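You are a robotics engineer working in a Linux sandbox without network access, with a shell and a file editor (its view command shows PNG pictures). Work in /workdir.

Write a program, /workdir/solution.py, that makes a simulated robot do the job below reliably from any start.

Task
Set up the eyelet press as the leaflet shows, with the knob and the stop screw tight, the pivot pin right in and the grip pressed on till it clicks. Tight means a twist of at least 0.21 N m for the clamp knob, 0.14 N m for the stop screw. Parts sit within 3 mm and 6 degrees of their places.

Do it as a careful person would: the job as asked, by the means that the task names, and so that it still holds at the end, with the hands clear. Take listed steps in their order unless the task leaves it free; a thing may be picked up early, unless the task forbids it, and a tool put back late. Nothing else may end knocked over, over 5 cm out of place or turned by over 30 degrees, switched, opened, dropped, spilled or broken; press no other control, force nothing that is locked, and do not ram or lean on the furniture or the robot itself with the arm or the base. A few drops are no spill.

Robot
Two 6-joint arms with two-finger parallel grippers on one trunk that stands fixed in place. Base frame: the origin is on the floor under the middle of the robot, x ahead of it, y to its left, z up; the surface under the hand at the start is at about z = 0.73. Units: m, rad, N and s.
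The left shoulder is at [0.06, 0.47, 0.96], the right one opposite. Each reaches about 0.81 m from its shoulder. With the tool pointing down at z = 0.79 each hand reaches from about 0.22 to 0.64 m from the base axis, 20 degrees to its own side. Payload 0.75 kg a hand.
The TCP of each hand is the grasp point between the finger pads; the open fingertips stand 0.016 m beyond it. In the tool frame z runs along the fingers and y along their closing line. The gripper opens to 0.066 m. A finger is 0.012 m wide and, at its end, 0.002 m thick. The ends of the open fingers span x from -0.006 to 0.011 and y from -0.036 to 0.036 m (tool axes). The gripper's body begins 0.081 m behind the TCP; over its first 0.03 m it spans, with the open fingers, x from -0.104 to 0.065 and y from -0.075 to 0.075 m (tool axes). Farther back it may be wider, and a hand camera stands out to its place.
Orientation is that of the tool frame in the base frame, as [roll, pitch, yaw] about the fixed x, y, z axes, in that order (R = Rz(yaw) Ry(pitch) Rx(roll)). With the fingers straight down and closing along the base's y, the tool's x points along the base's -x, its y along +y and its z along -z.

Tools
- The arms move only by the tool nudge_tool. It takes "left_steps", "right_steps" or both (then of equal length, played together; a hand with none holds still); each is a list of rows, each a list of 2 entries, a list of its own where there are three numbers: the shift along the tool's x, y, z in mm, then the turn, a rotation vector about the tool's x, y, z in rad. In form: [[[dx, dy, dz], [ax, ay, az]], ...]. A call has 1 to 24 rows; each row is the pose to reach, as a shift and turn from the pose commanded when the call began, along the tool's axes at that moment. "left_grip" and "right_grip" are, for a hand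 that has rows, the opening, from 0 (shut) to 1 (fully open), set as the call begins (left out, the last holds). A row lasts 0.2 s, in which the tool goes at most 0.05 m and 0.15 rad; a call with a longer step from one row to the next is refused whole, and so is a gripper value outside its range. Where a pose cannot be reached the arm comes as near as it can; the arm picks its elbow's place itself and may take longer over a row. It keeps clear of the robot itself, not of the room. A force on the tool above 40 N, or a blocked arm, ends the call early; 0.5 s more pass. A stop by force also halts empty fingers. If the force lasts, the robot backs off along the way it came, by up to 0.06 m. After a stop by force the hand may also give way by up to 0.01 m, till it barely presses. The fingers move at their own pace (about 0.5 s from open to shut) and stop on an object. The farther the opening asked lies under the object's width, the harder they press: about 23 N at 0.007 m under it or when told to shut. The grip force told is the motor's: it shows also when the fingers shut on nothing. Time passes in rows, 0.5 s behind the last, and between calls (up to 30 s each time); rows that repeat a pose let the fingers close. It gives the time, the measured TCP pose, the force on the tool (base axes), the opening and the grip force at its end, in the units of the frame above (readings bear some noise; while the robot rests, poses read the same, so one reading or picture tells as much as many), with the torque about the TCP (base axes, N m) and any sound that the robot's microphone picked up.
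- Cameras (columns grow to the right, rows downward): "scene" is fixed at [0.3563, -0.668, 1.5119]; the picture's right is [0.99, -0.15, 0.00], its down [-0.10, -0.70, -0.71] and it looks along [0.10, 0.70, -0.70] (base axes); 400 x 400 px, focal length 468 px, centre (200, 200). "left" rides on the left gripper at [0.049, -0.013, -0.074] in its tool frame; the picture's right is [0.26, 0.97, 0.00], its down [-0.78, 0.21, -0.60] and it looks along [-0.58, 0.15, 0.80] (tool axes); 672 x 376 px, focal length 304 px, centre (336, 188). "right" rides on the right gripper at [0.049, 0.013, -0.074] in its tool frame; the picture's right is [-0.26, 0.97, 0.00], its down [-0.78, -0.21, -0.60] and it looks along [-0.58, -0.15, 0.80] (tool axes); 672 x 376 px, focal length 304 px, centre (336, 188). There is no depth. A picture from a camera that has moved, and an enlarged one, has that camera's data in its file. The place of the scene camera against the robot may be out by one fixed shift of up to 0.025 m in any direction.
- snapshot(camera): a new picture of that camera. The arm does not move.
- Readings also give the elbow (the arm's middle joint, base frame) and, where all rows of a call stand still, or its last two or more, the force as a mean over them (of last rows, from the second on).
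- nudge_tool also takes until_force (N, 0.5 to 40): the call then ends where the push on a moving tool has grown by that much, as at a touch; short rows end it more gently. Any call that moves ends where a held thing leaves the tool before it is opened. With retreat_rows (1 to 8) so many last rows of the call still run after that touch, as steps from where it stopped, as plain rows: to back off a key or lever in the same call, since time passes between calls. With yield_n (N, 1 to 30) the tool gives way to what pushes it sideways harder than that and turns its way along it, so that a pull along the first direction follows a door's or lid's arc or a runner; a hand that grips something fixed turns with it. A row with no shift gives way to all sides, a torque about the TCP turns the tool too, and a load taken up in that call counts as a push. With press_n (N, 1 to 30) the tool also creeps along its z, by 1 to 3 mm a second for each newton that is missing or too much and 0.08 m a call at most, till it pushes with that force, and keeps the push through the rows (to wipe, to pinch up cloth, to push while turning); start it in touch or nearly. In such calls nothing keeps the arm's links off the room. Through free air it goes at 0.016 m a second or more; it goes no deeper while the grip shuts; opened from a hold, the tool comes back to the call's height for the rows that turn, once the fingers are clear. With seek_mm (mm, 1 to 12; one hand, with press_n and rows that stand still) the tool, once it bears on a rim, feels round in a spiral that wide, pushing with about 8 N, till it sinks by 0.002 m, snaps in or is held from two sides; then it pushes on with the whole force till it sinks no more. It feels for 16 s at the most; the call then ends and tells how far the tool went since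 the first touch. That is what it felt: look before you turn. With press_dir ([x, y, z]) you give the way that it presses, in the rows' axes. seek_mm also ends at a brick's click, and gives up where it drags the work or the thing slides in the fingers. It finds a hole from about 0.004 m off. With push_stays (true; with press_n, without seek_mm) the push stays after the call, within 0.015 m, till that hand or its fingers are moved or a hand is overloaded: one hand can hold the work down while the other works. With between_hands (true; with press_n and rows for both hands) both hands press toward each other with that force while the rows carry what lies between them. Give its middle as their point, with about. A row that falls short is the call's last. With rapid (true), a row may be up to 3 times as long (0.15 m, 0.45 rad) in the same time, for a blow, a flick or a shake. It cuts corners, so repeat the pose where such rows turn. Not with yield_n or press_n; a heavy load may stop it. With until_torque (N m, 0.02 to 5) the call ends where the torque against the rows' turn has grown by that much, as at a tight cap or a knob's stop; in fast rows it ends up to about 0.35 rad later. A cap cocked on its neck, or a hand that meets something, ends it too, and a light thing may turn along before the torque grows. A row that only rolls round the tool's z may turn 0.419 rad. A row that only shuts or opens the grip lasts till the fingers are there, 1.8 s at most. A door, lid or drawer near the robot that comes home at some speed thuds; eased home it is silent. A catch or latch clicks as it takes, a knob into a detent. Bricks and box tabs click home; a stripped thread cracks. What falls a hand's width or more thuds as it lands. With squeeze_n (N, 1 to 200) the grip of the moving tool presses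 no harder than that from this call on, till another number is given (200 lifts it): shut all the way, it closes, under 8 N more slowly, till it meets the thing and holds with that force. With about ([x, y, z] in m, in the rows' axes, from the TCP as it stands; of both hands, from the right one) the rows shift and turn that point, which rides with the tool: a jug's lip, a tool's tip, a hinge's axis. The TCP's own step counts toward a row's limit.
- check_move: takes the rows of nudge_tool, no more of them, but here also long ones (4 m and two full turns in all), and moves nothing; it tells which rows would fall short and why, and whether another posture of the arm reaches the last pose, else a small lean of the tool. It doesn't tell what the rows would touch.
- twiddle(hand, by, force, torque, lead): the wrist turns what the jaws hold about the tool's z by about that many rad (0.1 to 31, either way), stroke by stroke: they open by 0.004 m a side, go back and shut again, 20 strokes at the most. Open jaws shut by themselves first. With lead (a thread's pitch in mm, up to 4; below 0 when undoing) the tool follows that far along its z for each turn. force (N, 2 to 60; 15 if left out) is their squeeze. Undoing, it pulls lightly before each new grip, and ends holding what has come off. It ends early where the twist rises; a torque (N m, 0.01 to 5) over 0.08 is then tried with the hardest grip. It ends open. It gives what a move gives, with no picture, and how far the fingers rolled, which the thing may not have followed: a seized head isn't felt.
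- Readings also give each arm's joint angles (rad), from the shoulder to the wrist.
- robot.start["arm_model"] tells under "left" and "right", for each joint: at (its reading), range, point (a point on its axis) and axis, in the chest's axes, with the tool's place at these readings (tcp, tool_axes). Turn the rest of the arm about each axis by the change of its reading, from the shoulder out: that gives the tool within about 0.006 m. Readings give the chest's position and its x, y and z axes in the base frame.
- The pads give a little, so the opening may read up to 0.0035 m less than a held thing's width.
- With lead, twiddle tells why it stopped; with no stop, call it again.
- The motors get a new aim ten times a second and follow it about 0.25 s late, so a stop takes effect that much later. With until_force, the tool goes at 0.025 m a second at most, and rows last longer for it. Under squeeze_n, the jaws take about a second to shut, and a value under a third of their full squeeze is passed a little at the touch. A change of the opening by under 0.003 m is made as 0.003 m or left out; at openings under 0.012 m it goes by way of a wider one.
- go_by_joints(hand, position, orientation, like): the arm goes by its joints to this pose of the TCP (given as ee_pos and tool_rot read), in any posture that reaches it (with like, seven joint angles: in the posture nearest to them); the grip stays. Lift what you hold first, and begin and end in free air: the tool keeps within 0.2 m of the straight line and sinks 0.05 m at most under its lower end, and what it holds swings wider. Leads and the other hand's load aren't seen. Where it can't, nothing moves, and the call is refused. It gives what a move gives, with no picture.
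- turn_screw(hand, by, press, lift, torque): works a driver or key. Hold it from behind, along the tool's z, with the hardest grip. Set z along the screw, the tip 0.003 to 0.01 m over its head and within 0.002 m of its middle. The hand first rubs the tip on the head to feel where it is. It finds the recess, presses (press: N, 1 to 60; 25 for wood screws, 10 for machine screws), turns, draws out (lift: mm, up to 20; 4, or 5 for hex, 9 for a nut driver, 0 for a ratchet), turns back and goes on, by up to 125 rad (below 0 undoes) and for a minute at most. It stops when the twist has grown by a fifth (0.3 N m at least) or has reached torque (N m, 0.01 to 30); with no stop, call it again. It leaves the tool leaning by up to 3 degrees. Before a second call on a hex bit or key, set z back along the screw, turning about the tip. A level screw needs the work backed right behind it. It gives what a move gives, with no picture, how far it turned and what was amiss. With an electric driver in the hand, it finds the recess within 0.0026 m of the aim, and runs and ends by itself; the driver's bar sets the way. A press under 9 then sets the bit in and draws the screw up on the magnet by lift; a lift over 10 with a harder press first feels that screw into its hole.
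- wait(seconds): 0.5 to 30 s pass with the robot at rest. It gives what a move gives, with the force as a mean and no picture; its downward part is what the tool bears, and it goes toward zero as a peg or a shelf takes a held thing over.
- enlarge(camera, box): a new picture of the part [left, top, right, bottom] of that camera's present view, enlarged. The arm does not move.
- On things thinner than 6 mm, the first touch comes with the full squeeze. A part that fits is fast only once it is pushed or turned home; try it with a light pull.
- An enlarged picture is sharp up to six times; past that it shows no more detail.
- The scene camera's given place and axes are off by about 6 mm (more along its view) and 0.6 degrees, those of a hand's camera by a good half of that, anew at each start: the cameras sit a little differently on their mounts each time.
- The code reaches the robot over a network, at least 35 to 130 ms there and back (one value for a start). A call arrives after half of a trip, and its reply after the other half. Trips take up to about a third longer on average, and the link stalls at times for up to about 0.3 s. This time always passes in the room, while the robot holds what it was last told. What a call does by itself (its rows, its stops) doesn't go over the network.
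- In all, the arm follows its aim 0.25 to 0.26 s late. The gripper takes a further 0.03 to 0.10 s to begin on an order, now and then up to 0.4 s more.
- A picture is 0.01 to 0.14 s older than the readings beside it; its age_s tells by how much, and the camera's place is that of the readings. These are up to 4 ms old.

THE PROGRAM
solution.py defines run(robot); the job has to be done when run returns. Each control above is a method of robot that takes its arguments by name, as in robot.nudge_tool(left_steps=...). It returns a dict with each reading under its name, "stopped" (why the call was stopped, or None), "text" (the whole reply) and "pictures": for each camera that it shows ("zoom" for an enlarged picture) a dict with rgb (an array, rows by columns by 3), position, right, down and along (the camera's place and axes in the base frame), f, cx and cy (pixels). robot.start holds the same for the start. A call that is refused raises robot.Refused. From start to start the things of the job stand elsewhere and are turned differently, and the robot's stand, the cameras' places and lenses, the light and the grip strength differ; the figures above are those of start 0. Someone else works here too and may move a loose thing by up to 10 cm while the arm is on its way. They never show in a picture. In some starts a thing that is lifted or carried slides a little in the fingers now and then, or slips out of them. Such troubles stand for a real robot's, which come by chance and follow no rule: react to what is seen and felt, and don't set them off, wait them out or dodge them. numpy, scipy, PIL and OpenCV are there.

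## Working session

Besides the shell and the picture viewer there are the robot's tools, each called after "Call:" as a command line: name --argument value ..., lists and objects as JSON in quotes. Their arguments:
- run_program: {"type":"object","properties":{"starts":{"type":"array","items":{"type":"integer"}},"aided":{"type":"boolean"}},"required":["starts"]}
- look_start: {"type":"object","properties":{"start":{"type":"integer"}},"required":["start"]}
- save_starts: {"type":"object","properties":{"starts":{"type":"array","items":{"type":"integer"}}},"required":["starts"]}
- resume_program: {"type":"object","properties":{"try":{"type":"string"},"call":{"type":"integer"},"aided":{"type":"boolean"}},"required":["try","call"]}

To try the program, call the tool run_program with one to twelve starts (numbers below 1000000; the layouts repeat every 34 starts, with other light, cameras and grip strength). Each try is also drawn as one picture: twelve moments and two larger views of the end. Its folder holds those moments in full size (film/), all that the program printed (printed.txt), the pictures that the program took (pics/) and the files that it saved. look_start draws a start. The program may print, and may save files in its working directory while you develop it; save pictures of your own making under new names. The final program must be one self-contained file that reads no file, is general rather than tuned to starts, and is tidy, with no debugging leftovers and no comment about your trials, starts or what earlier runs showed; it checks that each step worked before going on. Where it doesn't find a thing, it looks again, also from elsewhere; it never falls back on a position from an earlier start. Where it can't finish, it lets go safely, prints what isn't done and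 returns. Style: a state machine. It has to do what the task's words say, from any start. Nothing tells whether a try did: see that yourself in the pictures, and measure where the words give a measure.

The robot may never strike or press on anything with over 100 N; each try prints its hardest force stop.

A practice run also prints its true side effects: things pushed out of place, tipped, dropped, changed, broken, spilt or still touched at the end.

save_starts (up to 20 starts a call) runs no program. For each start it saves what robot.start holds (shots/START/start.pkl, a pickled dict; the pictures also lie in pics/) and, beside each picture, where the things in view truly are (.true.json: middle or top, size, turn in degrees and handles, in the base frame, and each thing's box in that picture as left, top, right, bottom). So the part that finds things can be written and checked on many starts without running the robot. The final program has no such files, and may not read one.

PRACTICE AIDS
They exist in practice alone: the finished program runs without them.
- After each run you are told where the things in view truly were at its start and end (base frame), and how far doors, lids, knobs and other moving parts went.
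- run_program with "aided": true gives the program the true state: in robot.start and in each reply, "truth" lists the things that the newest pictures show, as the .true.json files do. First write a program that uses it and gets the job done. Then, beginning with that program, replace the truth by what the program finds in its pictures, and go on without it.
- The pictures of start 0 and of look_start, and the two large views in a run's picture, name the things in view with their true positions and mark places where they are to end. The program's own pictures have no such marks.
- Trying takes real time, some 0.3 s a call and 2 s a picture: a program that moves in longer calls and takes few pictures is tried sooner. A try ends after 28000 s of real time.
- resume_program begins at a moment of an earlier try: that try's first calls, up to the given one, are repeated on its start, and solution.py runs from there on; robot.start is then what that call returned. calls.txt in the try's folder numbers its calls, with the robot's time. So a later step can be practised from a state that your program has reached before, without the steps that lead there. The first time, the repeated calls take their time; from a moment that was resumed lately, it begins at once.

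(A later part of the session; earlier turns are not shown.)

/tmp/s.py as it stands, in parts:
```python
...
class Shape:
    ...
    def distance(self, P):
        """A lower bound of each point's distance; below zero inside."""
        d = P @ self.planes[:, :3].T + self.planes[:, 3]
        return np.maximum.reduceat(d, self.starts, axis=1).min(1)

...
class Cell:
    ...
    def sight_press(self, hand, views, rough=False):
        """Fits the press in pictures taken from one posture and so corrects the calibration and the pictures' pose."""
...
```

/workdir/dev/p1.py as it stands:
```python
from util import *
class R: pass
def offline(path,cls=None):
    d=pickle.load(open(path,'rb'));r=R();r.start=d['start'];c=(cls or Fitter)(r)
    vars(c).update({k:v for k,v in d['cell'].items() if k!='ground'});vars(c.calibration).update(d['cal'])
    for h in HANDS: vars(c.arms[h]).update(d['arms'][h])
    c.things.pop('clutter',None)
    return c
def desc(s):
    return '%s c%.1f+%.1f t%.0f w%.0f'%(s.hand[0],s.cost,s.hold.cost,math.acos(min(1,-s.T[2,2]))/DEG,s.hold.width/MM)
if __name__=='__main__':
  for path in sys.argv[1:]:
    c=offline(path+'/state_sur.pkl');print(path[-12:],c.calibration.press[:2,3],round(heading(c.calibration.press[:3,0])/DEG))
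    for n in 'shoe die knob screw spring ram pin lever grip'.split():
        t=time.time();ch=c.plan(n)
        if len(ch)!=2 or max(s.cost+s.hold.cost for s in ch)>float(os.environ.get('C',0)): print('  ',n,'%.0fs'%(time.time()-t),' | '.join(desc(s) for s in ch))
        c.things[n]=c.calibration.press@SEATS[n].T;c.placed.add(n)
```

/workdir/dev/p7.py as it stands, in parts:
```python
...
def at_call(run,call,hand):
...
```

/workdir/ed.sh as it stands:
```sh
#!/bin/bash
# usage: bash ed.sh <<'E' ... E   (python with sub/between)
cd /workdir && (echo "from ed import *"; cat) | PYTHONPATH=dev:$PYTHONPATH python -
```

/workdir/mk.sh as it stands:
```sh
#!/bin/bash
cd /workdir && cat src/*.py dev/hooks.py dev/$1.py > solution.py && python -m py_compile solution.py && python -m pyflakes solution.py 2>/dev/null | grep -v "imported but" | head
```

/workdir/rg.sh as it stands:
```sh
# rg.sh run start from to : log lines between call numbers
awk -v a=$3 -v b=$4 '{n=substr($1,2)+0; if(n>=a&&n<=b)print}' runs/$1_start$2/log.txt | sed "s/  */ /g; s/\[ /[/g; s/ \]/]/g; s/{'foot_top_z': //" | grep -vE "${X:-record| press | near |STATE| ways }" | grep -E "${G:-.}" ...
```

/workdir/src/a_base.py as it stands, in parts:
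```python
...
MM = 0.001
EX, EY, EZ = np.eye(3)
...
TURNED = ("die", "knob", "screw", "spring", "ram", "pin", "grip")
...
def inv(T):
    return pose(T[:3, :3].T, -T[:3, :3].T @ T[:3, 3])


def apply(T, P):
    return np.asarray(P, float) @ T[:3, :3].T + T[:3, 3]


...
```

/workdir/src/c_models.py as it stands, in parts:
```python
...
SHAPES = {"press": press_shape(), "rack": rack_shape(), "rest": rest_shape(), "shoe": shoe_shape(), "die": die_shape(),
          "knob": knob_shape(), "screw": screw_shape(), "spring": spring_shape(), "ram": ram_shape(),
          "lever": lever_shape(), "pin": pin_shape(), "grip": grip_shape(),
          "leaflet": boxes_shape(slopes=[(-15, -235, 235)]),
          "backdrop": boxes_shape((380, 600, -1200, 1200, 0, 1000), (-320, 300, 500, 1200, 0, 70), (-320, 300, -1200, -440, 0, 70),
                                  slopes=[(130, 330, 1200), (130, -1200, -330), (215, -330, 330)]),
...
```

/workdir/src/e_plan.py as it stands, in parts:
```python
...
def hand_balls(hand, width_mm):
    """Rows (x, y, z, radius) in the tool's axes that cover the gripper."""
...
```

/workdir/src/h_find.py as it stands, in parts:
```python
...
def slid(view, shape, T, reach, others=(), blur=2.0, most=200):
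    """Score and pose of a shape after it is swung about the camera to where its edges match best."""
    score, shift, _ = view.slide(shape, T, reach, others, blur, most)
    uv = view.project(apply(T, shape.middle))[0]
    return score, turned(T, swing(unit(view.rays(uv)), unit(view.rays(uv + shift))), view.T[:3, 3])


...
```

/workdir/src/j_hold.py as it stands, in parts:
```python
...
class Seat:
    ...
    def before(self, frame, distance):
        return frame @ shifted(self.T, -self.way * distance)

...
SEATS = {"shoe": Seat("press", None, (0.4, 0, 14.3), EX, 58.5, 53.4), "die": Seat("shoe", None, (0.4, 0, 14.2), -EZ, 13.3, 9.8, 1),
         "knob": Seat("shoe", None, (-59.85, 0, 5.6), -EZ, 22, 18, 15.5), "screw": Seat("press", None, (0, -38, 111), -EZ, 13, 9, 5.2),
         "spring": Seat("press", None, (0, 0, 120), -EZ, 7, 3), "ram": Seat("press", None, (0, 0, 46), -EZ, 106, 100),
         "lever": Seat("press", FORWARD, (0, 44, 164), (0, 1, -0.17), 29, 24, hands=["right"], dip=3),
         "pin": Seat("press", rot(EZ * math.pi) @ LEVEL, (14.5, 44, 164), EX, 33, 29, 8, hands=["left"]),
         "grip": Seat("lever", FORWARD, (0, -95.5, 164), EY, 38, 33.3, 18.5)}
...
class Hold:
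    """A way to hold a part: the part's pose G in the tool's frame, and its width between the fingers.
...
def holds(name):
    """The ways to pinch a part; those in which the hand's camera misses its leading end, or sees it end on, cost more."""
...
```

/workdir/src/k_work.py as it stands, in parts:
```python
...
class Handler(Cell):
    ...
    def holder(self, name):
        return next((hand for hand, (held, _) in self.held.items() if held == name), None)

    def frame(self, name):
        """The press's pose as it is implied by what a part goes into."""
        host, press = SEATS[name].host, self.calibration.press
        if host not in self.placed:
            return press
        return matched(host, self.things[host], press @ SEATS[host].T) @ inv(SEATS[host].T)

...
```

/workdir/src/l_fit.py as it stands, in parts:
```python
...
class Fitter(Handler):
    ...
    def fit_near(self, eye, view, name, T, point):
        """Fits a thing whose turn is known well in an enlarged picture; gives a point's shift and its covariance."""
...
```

```bash
cd /workdir && X='record|STATE| ways | press ' W=135 bash rg.sh 055 136 166 215; grep -n "def screw_shape" -A10 src/c_models.py; grep -n "def shoe_shape" -A16 src/c_models.py; grep -rn "def merit" -A8 src/
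```

```text
[166] inspect die 0.74 295 [-0.2 0.32 0.11] [-0.46 0.69 0.65] 20.9
[166] PLAN die r c7.0+0.0 t56
[174] inspect die 0.765 286 [0.14 0.12 -0.29] [0.2 0.22 -0.29] 20.5
[176] inspect die 0.779 289 [-0.05 0.01 -0.03] [0.12 -0.38 -0.17] 20.5
[176] near right shoe 0.896 186 [-1.08 -0.48 0.51] [1.08 0.19 0.34]
[176] near right die 0.728 324 [-0.07 0.02 0.02] [1.04 0.17 0.29]
[176] drift [-0.31 -0.57 0.29] off [-0.53 -1.13 0.]
[177] step 5.3 0 10.2 [1.16 0.11 -0.]
[178] step 5.3 4 9.62 [1.73 0.71 -0.]
[180] inspect die 0.788 283 [-0.12 -0.05 0.25] [0.07 0.43 -0.11] 20.5
[180] near right shoe 0.889 194 [-1.36 -0.46 0.58] [1.04 0.17 0.36]
[180] near right die 0.74 319 [0.06 -0.02 0.] [1.05 0.18 0.29]
[180] drift [-0.45 -0.55 0.28] off [3.24 1.04 0.]
[184] near left shoe 0.576 119 [2.02 -0.43 0.9] [0.42 3.9 1.14]
[184] near left die 0.785 233 [0.81 1.33 0.41] [0.35 2.42 0.64]
[184] drift [1.34 -1.12 0.61] off [1.17 2.18 0.]
[188] step 5.3 0 9.86 [0.9 1.88 0.]
[189] step 5.3 4 9.43 [1.58 2.14 0.]
[191] inspect die 0.791 293 [-0.24 0. -0.22] [-0. 0.87 -0.01] 20.5
[191] near right shoe 0.872 197 [-1.78 0.16 0.96] [1.04 0.17 0.35]
[191] near right die 0.734 319 [0.02 0. 0.] [1.05 0.18 0.28]
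[191] drift [-0.47 -0.03 0.57] off [4.05 1.41 0.]
[193] near left shoe 0.59 121 [2.23 -0.77 0.99] [0.41 3.63 1.07]
[193] near left die 0.793 239 [1.23 1.25 0.27] [0.34 2.4 0.64]
[193] drift [1.41 -0.68 1.04] off [2.11 2.22 0.]
[195] step 5.3 0 9.47 [1.29 0.84 0.]
[196] step 5.3 4 9.37 [1.79 1.24 0.]
[198] inspect die 0.791 302 [-0.15 -0.18 0.87] [-0.02 2.06 0.02] 20.5
[198] near right shoe 0.875 196 [-1.6 0.28 0.88] [1.05 0.17 0.34]
[198] near right die 0.739 321 [0.19 -0.01 -0.03] [1.06 0.18 0.27]
[198] drift [-0.45 0.11 0.53] off [4.14 0.39 0.]
[200] near left shoe 0.594 121 [2.22 -0.66 1.06] [0.42 3.62 1.07]
[200] near left die 0.672 240 [0.59 1.91 0.96] [0.34 2.43 0.65]
[200] drift [2.27 -0.64 0.63] off [1.4 1.19 0.]
[202] step 5.3 0 9.61 [0.14 0.33 0.]
[203] step 5.3 4 9.09 [1.22 0.7 -0.]
[205] inspect die 0.803 271 [0.08 0.24 -1.39] [0.22 1.34 -0.37] 20.5
[205] near right shoe 0.877 218 [0.15 -0.24 0.35] [1.06 0.17 0.31]
[205] near right die 0.766 274 [-0.08 0.01 0.01] [1.04 0.17 0.23]
[205] drift [0.11 -0.22 0.36] off [3.18 1.48 0.]
[207] near left shoe 0.605 128 [2.17 -0.81 1.03] [0.42 3.65 1.08]
[207] near left die 0.799 241 [1.42 0.87 0.39] [0.34 2.39 0.62]
[207] drift [1.06 -0.61 0.85] off [2.22 1.9 0.]
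[211] step 5.3 0 9.92 [1.22 0.89 0.]
[212] step 5.3 4 9.73 [1.66 1.1 0.]
[214] inspect die 0.815 273 [0.04 0. -0.07] [-0.1 0. 0.18] 20.5
[214] near right shoe 0.88 215 [0.03 -0.16 0.56] [1.07 0.18 0.29]
[214] near right die 0.786 276 [0.01 0.01 0.] [1.05 0.17 0.21]
[214] drift [0.06 -0.17 0.53] off [3.69 1.08 0.]
121:def screw_shape():
122-    stem, boss, r, collar, chin, top = V(2.52), V(5.26), V(10.63), V(9.09), V(23.08), 33.0
123-    return turned_shape([(stem - 0.7, 0), (stem, 0.7), (stem, collar)], [(boss, collar), (boss, chin)],
124-                        [(r, chin), (r, top)]).done()
125-
126-
127-def spring_shape():
128-    s = Shape(0.8)
129-    coil, wire, turns, closed, rise, half = V(9.82), V(0.92), V(3.01), V(1.98), V(9.84), V(12.05)
130-    t = np.linspace(-turns, turns, 217)
131-    z = 13 + np.interp(t, (-turns, -closed, closed, turns), (-half, -rise, rise, half))
177:def shoe_shape():
178-    """Origin under the die's hole; x is the way it slides in."""
179-    s = Shape(0.8)
180-    w, nose, cut, top = V(14.88), V(19.93), V(2.82), V(9.53)
181-    tail = nose - 106
182-    s.prism([(tail, -w), (nose - cut, -w), (nose, cut - w), (nose, w - cut), (nose - cut, w), (tail, w)], 0, top)
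183-    s.hole(V(6.38), top)
184-    s.hole(V(3.63), top, at(V(-60.02), 0))
185-    return s.done()
186-
187-
188-def rack_shape():
189-    s = Shape(1.5)
190-    top = V(10.86)
191-    s.prism(rect(-54, 54, -95, 95), 0, top)
192-    for x, y, r, bore, high in ((V(-28.07), V(62.83), V(14.62), V(8.34), V(42.64)), (V(-28.03), V(0.4236), V(13.50), V(6.49), V(20.59)),
193-                                (V(28.20), V(0.3781), V(10.45), V(3.40), V(20.56)), (V(28.22), V(62.63), V(10.52), V(3.29), V(30.59)),
src/h_find.py:112:def merit(fit, enough=120):
src/h_find.py-113-    return fit.support * min(1, fit.count / enough) ** 0.5
src/h_find.py-114-
src/h_find.py-115-
src/h_find.py-116-def standing(name, fit, T):
src/h_find.py-117-    """The merit of a fit, a little less if it has the shoe the other way round than was thought."""
src/h_find.py-118-    return merit(fit) - 0.035 * (name == "shoe" and fit.T[:3, 0] @ T[:3, 0] < 0)
src/h_find.py-119-
src/h_find.py-120-
```

```bash
cd /workdir && cat dev/p7.py | head -50; grep -n "def sight_press" -A28 src/i_sight.py; for r in 050 051 053 054 055; do for d in runs/${r}_start*; do [ -f $d/log.txt ] && grep -E "near (left|right) shoe" $d/log.txt | awk -v d=$d '{if($5<0.72) print d, $0}' ; done; done | sed "s/  */ /g" | cut -c1-100 | awk '{k=$1; if(c[k]++<2) print}'
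```

```text
from p1 import *
import glob,json,re,util
def at_call(run,call,hand):
    c=offline(run+'/state_end.pkl')
    M=[m for m in pickle.load(open(run+'/moves.pkl','rb')) if m['n']<=call]
    c.held={}
    for h,a in c.arms.items():
        m=[m for m in M if m['hand']==h][-1];a.q=m['q'];a.width=.021 if m['held'] else OPEN
        if m['held']: c.held[h]=m['held']
    k=sum(1 for l in open(run+'/calls.txt') if l.split()[-1] in('snapshot','enlarge') and int(l.split()[0])<=call)
    fs=sorted([f for f in glob.glob(run+'/pics/*.json') if not os.path.basename(f).startswith('000')],key=lambda f:int(os.path.basename(f).split('_')[0]))
    j=json.load(open(fs[k-1]));j['rgb']=cv2.imread(fs[k-1][:-4]+'png')[...,::-1]
    a=c.arms[hand]
    a.read_camera(j)
    return c,View(j,a.camera(),[(jaws_shape(a.width),inv(c.calibration.mount[hand]))])
if __name__=='__main__':
  for run in sys.argv[1:]:
    L=open(run+'/log.txt').read().split('\n')
    for l in L:
        if 'gauge swing' in l:
            call=int(l[1:].split(']')[0]);c,view=at_call(run,call,'right')
            if c.held.get('right',[0])[0]!='grip': continue
            c.things.pop('grip',None);c.placed.discard('grip');c.things['lever']=c.calibration.press@SEATS['lever'].T
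            mouth=SEATS['grip'].before(c.frame('grip'),SEATS['grip'].rim)[:3,3]
            print(run[-8:],call,end=' ');c.gauge_swing('right',view.crop(mouth,.06,2500))
            mouth=SEATS['grip'].before(c.frame('grip'),SEATS['grip'].rim)[:3,3]
            c.fit_near('right',view,'lever',c.things['lever'],mouth)
161:    def sight_press(self, hand, views, rough=False):
162-        """Fits the press in pictures taken from one posture and so corrects the calibration and the pictures' pose."""
163-        arm, press, T = self.arms[hand], SHAPES["press"], self.calibration.press
164-        others = self.screens(hand, ["press"])
165-        fit = fit_edges(press, T, views[:1], spread(0.003, 0.012), others, (5, 3, 2), most=400)
166-        if rough or fit.support < 0.55:
167-            eye, axis = views[0].T[:3, 3], views[0].T[:3, 2]
168-            guesses = [slid(views[0], press, shifted(turned(T, axis * roll * DEG, eye), axis * depth), 55 if rough else 25, others, 2.5)
169-                       for roll in ((-7.5, -5, -2.5, 0, 2.5, 5, 7.5) if rough else (0,)) for depth in (-0.01, 0, 0.01)]
170-            fit = max([fit] + [fit_edges(press, G, views[:1], spread(0.02, 0.08), others, (8, 6, 4, 3, 2), most=400)
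171-                               for G in best_of(guesses, 4 if rough else 2)], key=lambda f: f.support)
172-        fit = fit_edges(press, fit.T, views, spread(0.005, 0.03), others, (2.5, 1.5, 1))
173-        good = fit.support > 0.5 and fit.count > 100
174-        note("press", hand, fit.support, fit.count, (apply(fit.T, (0, 0, 0.08)) - apply(T, (0, 0, 0.08))) / MM)
175-        show("press", views[0], [(press, fit.T)], others, not good)
176-        if good:
177-            self.calibration.add(hand, arm.q, views[0].T, fit)
178-            for view in views:
179-                view.T = arm.camera()
180-        return good
181-
182-    def find_press(self, hand):
183-        """Looks down on the bench from high up until the press is made out."""
184-        views = []
185-        for x, y in ((0, 0), (0, -0.15), (0, 0.15), (-0.1, 0), (0.08, 0)):
186-            spot = MIDDLE + (x, y, 0) if self.calibration.press is None else self.calibration.press[:3, 3] + (x / 2, y / 2, 0)
187-            if self.visit(hand, spot, 0.44, (-0.35, -0.15 * SIDE[hand], 1), without=["press"]):
188-                views.append(self.look(hand))
189-                self.neutral[hand] = bench_colour(views[-1])
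runs/050_start68 [194] near left shoe 0.685 217 [-1.52 0.1 1.28] [3.49 1.46 1.08]
runs/050_start68 [389] near right shoe 0.398 21 [-0. -0.52 -0.13] [97.4 33.24 96.97]
runs/050_start73 [150] near right shoe 0.659 342 [ 0.67 -0.05 -0.28] [1.15 0.55 0.74]
runs/050_start73 [158] near right shoe 0.629 328 [-0.01 0.02 0.01] [1.1 0.54 0.76]
runs/050_start76 [153] near left shoe 0.717 301 [-1.16 0.01 1.03] [2.09 1.59 0.61]
runs/050_start79 [150] near left shoe 0.485 39 [-1.03 0.47 0.79] [0.48 0.19 1.18]
runs/051_start108 [241] near right shoe 0.555 40 [-0. 0.27 0.07] [99.76 25.98 96.76]
runs/051_start73 [219] near left shoe 0.714 113 [-1.68 -0.3 1.25] [0.8 3.59 0.79]
runs/051_start80 [183] near left shoe 0.71 289 [-1.06 0.65 1. ] [1.96 1.74 1. ]
runs/051_start81 [155] near left shoe 0.717 293 [ 0.24 0.19 -0.03] [1.48 0.33 0.25]
runs/051_start85 [130] near left shoe 0.705 219 [-0.7 -0.34 0.52] [0.96 0.88 0.42]
runs/053_start73 [207] near right shoe 0.508 34 [0. 0.68 0.13] [84.71 56.24 98.28]
runs/053_start73 [214] near right shoe 0.595 56 [-2.13 -0.25 1.36] [0.44 0.35 1.33]
runs/053_start79 [129] near left shoe 0.457 31 [ 0. 0.32 -0.06] [98.9 22.79 98.4 ]
runs/054_start142 [209] near left shoe 0.659 354 [-0.71 0.28 0.61] [2.33 2.03 0.52]
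runs/054_start147 [167] near left shoe 0.523 36 [-0. -0.28 0.05] [98.82 21.92 98.1 ]
runs/054_start147 [174] near left shoe 0.584 51 [-1.27 -0.15 1.47] [0.84 0.19 2.07]
runs/054_start152 [328] near left shoe 0.518 36 [ 0. -0.93 0.09] [99.48 14.1 99.52]
runs/054_start152 [334] near left shoe 0.571 55 [ 0.57 -1.01 0.29] [2.02 0.27 5.44]
runs/055_start136 [184] near left shoe 0.576 119 [ 2.02 -0.43 0.9 ] [0.42 3.9 1.14]
runs/055_start136 [193] near left shoe 0.59 121 [ 2.23 -0.77 0.99] [0.41 3.63 1.07]
runs/055_start149 [152] near left shoe 0.684 242 [-0.68 -0.99 0.57] [0.91 0.62 0.35]
runs/055_start149 [345] near right shoe 0.697 247 [-0.89 0.54 -0.12] [4.6 7.15 0.26]
runs/055_start178 [150] near left shoe 0.691 188 [-0.56 0.22 0.87] [2.53 3.66 1.22]
runs/055_start178 [157] near left shoe 0.713 183 [-0.59 -0.95 0.79] [2.6 3.75 1.25]
```

```bash
cd /workdir/dev && cat > p11.py <<'E'
from p7 import *
for run,call,hand in [('055_start136',184,'left'),('055_start136',193,'left'),('055_start178',150,'left'),('055_start149',152,'left'),('054_start142',209,'left'),('051_start73',219,'left'),('051_start80',183,'left')]:
    try:
        c,view=at_call('../runs/'+run,call,hand)
    except Exception as e:
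        print(run,e);continue
    name=[n for n,_ in c.held.values()][0]
    for n in list(c.things):
        if n in SEATS and n!='shoe' and not (n=='die' and name=='knob'): c.things.pop(n);c.placed.discard(n)
    mouth=SEATS[name].before(c.frame(name),SEATS[name].rim)[:3,3]
    print(run,call,name,c.holder(name))
    c.sight_press(hand,[view])
    c.fit_near(hand,view,'shoe',c.things['shoe'],mouth)
    c.fit_near(hand,view,'press',c.calibration.press,mouth)
E
N=1 python p11.py 2>&1 | sed "s/  */ /g" | cut -c1-120
```

```text
055_start136 184 die right
press left 0.71 433 [10.12 2. 0.28]
 near left shoe 0.59 62 [-0.31 -0.41 -0.06] [0.68 4.43 1.35]
 near left press 0.76 422 [ 0.66 -0.53 -0.6 ] [0.47 2.29 0.72]
055_start136 193 die right
press left 0.71 433 [10.12 1.96 0.27]
 near left shoe 0.58 60 [-0.18 -0.08 0.06] [0.91 7.97 2.41]
 near left press 0.77 412 [ 0.62 -0.64 -0.6 ] [0.46 2.29 0.72]
055_start178 150 die right
press left 0.68 419 [ 5.17 6.74 -0.75]
 near left shoe 0.8 188 [0.25 0.19 0.02] [1.6 3.71 1.21]
 near left press 0.74 416 [0.23 1.26 0.09] [1.43 2.02 0.73]
055_start149 152 die left
press left 0.65 211 [-1.7 1.01 0.29]
 near left shoe 0.71 239 [-0.92 -0.37 0.81] [0.91 0.6 0.35]
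 near left press 0.76 239 [-0.31 0.07 0.12] [0.88 0.58 0.35]
054_start142 209 die right
press left 0.71 371 [5.04 9.3 3.4 ]
 near left shoe 0.77 196 [-0.36 0.08 0.57] [2.8 2.98 0.85]
 near left press 0.75 349 [-1.35 1.99 0.99] [2.22 1.82 0.56]
051_start73 219 die right
press left 0.73 422 [8.54 5.42 0.24]
 near left shoe 0.54 57 [ 0.15 -0.06 0.1 ] [ 2.61 10.88 2.47]
 near left press 0.78 412 [ 1.05 0.35 -0.17] [0.55 2.44 0.59]
051_start80 183 die right
press left 0.62 327 [4.87 5.4 4.79]
 near left shoe 0.81 219 [0.45 0.05 0.48] [2.2 2.46 1.36]
 near left press 0.69 292 [-0.14 1.26 1.13] [1.97 1.7 1.04]
```

```bash
cd /workdir && bash ed.sh <<'E'
sub('l_','''        """Fits a thing whose turn is known well in an enlarged picture; gives a point's shift and its covariance."""
''','''        """Fits a thing whose turn is known well in an enlarged picture; gives a point's shift and its covariance.

        Where the column hides most of the shoe from a watching camera, the press stands in for it.
        """
''')
sub('l_','''        if worth(fit) < 0.62:
            swung = slid(''','''        if worth(fit) < 0.62 and name == "shoe" and name in self.placed and eye not in self.held:
            return self.fit_near(eye, view, "press", self.calibration.press, point)
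        if worth(fit) < 0.62:
            swung = slid(''')
sub('j_','(15, 10.5, 5)]','(12.5, 10.5, 5)]')
E
G='screw|grip width|take' W=120 bash rg.sh 055 178 0 2000 | head -30; grep -n "def take" -A42 src/k_work.py
```

```text
[63] try screw 0.521 43 0.96 False True False [423.85 404.09 747.06] 4.52
[71] try screw 0.654 324 0.869 False False False [421.58 397.27 750.17] 3.52
[449] PLAN screw l c2.3+9.3 t50 | l c1.9+9.3 t40 | l c1.7+1.6 t30 | l c0.6+1.6 t60
[460] MOVED screw by [-1.37 -2.85 1.] tilt 180 179 since 459
[460] gripped screw 20.4 32.7
[460] TROUBLE the fingers missed the screw 
[463] PLAN screw l c4.2+8.8 t60 | l c1.7+8.8 t30 | r c1.3+1.6 t30 | r c0.5+1.6 t60
[471] gripped screw 20.5 33.4
[471] TROUBLE the fingers missed the screw 
[474] PLAN screw l c2.1+10.8 t50 | l c1.9+10.8 t40 | l c1.7+1.6 t30 | l c0.6+1.6 t60
[482] gripped screw 20.4 33.2
[482] TROUBLE the fingers missed the screw 
[485] PLAN screw l c3.5+10.3 t60 | l c1.7+10.3 t30 | r c1.3+1.6 t30 | r c0.5+1.6 t60
[492] gripped screw 20.4 32.8
[492] TROUBLE the fingers missed the screw 
[495] PLAN screw l c2.0+12.3 t50 | l c1.9+12.3 t40 | l c1.7+1.6 t30 | l c0.6+1.6 t60
[504] gripped screw 9.6 33.3
[506] inspect screw 0.77 261 [-0.54 0.35 1.72] [0.06 -1.67 -0.07] 9.6
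[506] PLAN screw l c1.4+0.0 t42 | l c1.7+1.6 t30 | l c0.6+1.6 t60
[511] inspect screw 0.782 263 [0.01 0.03 0.08] [-0.02 0.55 0.02] 9.6
[517] PLAN screw l c1.7+1.6 t30 | l c0.6+1.6 t60
[525] gripped screw 20.5 33.1
[527] inspect screw 0.716 208 [-0.31 0.32 -0.73] [-0.19 -0.79 -0.31] 20.5
[527] PLAN screw l c0.6+0.0 t61
[533] inspect screw 0.722 209 [0.11 0.02 -0.2] [-0.06 -0.49 -0.1] 20.5
[535] inspect screw 0.721 211 [-0.04 0.03 -0.05] [-0.01 -0.37 -0.01] 20.5
[544] inspect screw 0.756 195 [-0.07 0.15 -0.32] [-0.2 -3.56 -0.26] 20.5
[552] seated screw 0.708 344 [0.09 -0.5 4.99] [-0.29 1.17 0.] 0.913
[552] TRUE screw [-7.03 -40.46 133.22] yaw -29 tilt 0 
[659] seated screw 0.659 301 [-0.03 0.34 -0.72] [1.95 0.79 -0.] 0.815
243:    def take(self, name, stance):
244-        """Lifts a part, turning it first if it stands in a thread; if it has to be taken again, another hold will be preferred."""
245-        stance.hold.cost += 1.5
246-        T = turned(self.seize(name, stance), -EZ * stance.place.turn, stance.place.P[:3, 3])
247-        if stance.place.turn:
248-            self.arms[stance.hand].line(T, free=False)
249-        self.way_out[stance.hand] = (T, stance.place.exits[0], stance.opening)
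250-        self.withdraw(stance.hand)
251-        self.check_held(stance.hand)
252-
253-    def check_grip(self, hand):
254-        """Makes sure, by an arm's last readings, that neither hand has lost its part."""
255-        for holder, (name, _) in self.held.items():
256-            if self.arms[hand].reply[holder + "_grip_width"] < EMPTY:
257-                raise Trouble("the " + name + " has slipped out")
258-
259-    def check_held(self, hand, view=None):
260-        """Makes sure that a part is still in the fingers, and measures how it sits there."""
261-        self.check_grip(hand)
262-        if not self.inspect(hand, view):
263-            raise Trouble("the " + self.held[hand][0] + " is not made out in the fingers")
264-
265-    def let_go(self, stance):
266-        """Opens the fingers and draws the hand away."""
267-        arm, (name, G) = self.arms[stance.hand], self.held.pop(stance.hand)
268-        self.things[name] = arm.tool() @ G
269-        self.certainty.pop(name, None)
270-        self.way_out[stance.hand] = (arm.tool(), stance.back * 0.06, stance.opening)
271-        self.park(OTHER[stance.hand])
272-        self.withdraw(stance.hand)
273-
274-    def carried(self, hand, P, like):
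275-        """The tool's pose, near like, that gives the held part the pose P."""
276-        name, G = self.held[hand]
277-        return matched(name, P, like @ G) @ inv(G)
278-
279-    def put(self, stance):
280-        """Lays the held part on the bench."""
281-        hand, arm, P = stance.hand, self.arms[stance.hand], stance.T @ stance.hold.G
282-        name = self.held[hand][0]
283-        self.park(OTHER[hand])
284-        self.travel(hand, inverse(hand, shifted(stance.T, stance.place.exits[-1])))
285-        self.check_grip(hand)
```

```bash
cd /workdir && bash ed.sh <<'E'
sub('j_','''    """The ways to pinch a part; those in which the hand's camera misses its leading end, or sees it end on, cost more."""
''','''    """The ways to pinch a part.

    They cost more if the hand's camera misses the leading end or sees it end on, or if a finger comes close to a head.
    """
''')
sub('j_','''            gaps = SHAPES[name].distance(apply(inv(G), balls[:, :3])) - balls[:, 3] + 0.0025 * (balls[:, 3] > 0.0025)
            if (name in TURNED or abs(lean) <= 70) and gaps.min() > 0:
''','''            centres, radii = apply(inv(G), balls[:, :3]), balls[:, 3] - 0.0025 * (balls[:, 3] > 0.0025)
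            clear, well_clear = ((SHAPES[name].distance(centres + EZ * d) > radii).all() for d in (0, 0.0025))
            if clear and (name in TURNED or abs(lean) <= 70):
''')
sub('j_','''                found.append(Hold(G, width * MM, cost + blind + 0.2 * (depth - 7) + ((abs(lean) - ideal) / 70) ** 2,
                                  cost == 0 and depth == 7 and abs(lean) <= 70))
''','''                awkward = 2 * (not well_clear) + 0.2 * (depth - 7) + ((abs(lean) - ideal) / 70) ** 2
                found.append(Hold(G, width * MM, cost + blind + awkward, cost == 0 and depth == 7 and abs(lean) <= 70))
''')
E
./mk.sh t10 && cd dev && cat > p12.py <<'E'
from p1 import *
for name in SEATS:
    H=holds(name)
    n=0
    for h in H:
        balls=hand_balls('left',round(h.width/MM)+2)
        c,r=apply(inv(h.G),balls[:,:3]),balls[:,3]-0.0025*(balls[:,3]>0.0025)
        n+=not (SHAPES[name].distance(c+EZ*.0025)>r).all()
        if not (SHAPES[name].distance(c+EZ*.0025)>r).all() and h.width>0.015: print('  wide',name,h.width)
    print(name,len(H),n)
E
python p12.py | uniq -c
```

```text
      1 shoe 120 0
      1 die 222 0
      1 knob 223 13
      1 screw 175 15
      1 spring 70 0
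      1   wide ram 0.026000000000000002
      1 ram 114 2
      2   wide lever 0.015300000000000001
      1 lever 347 4
      1 pin 140 0
      1 grip 140 0
```

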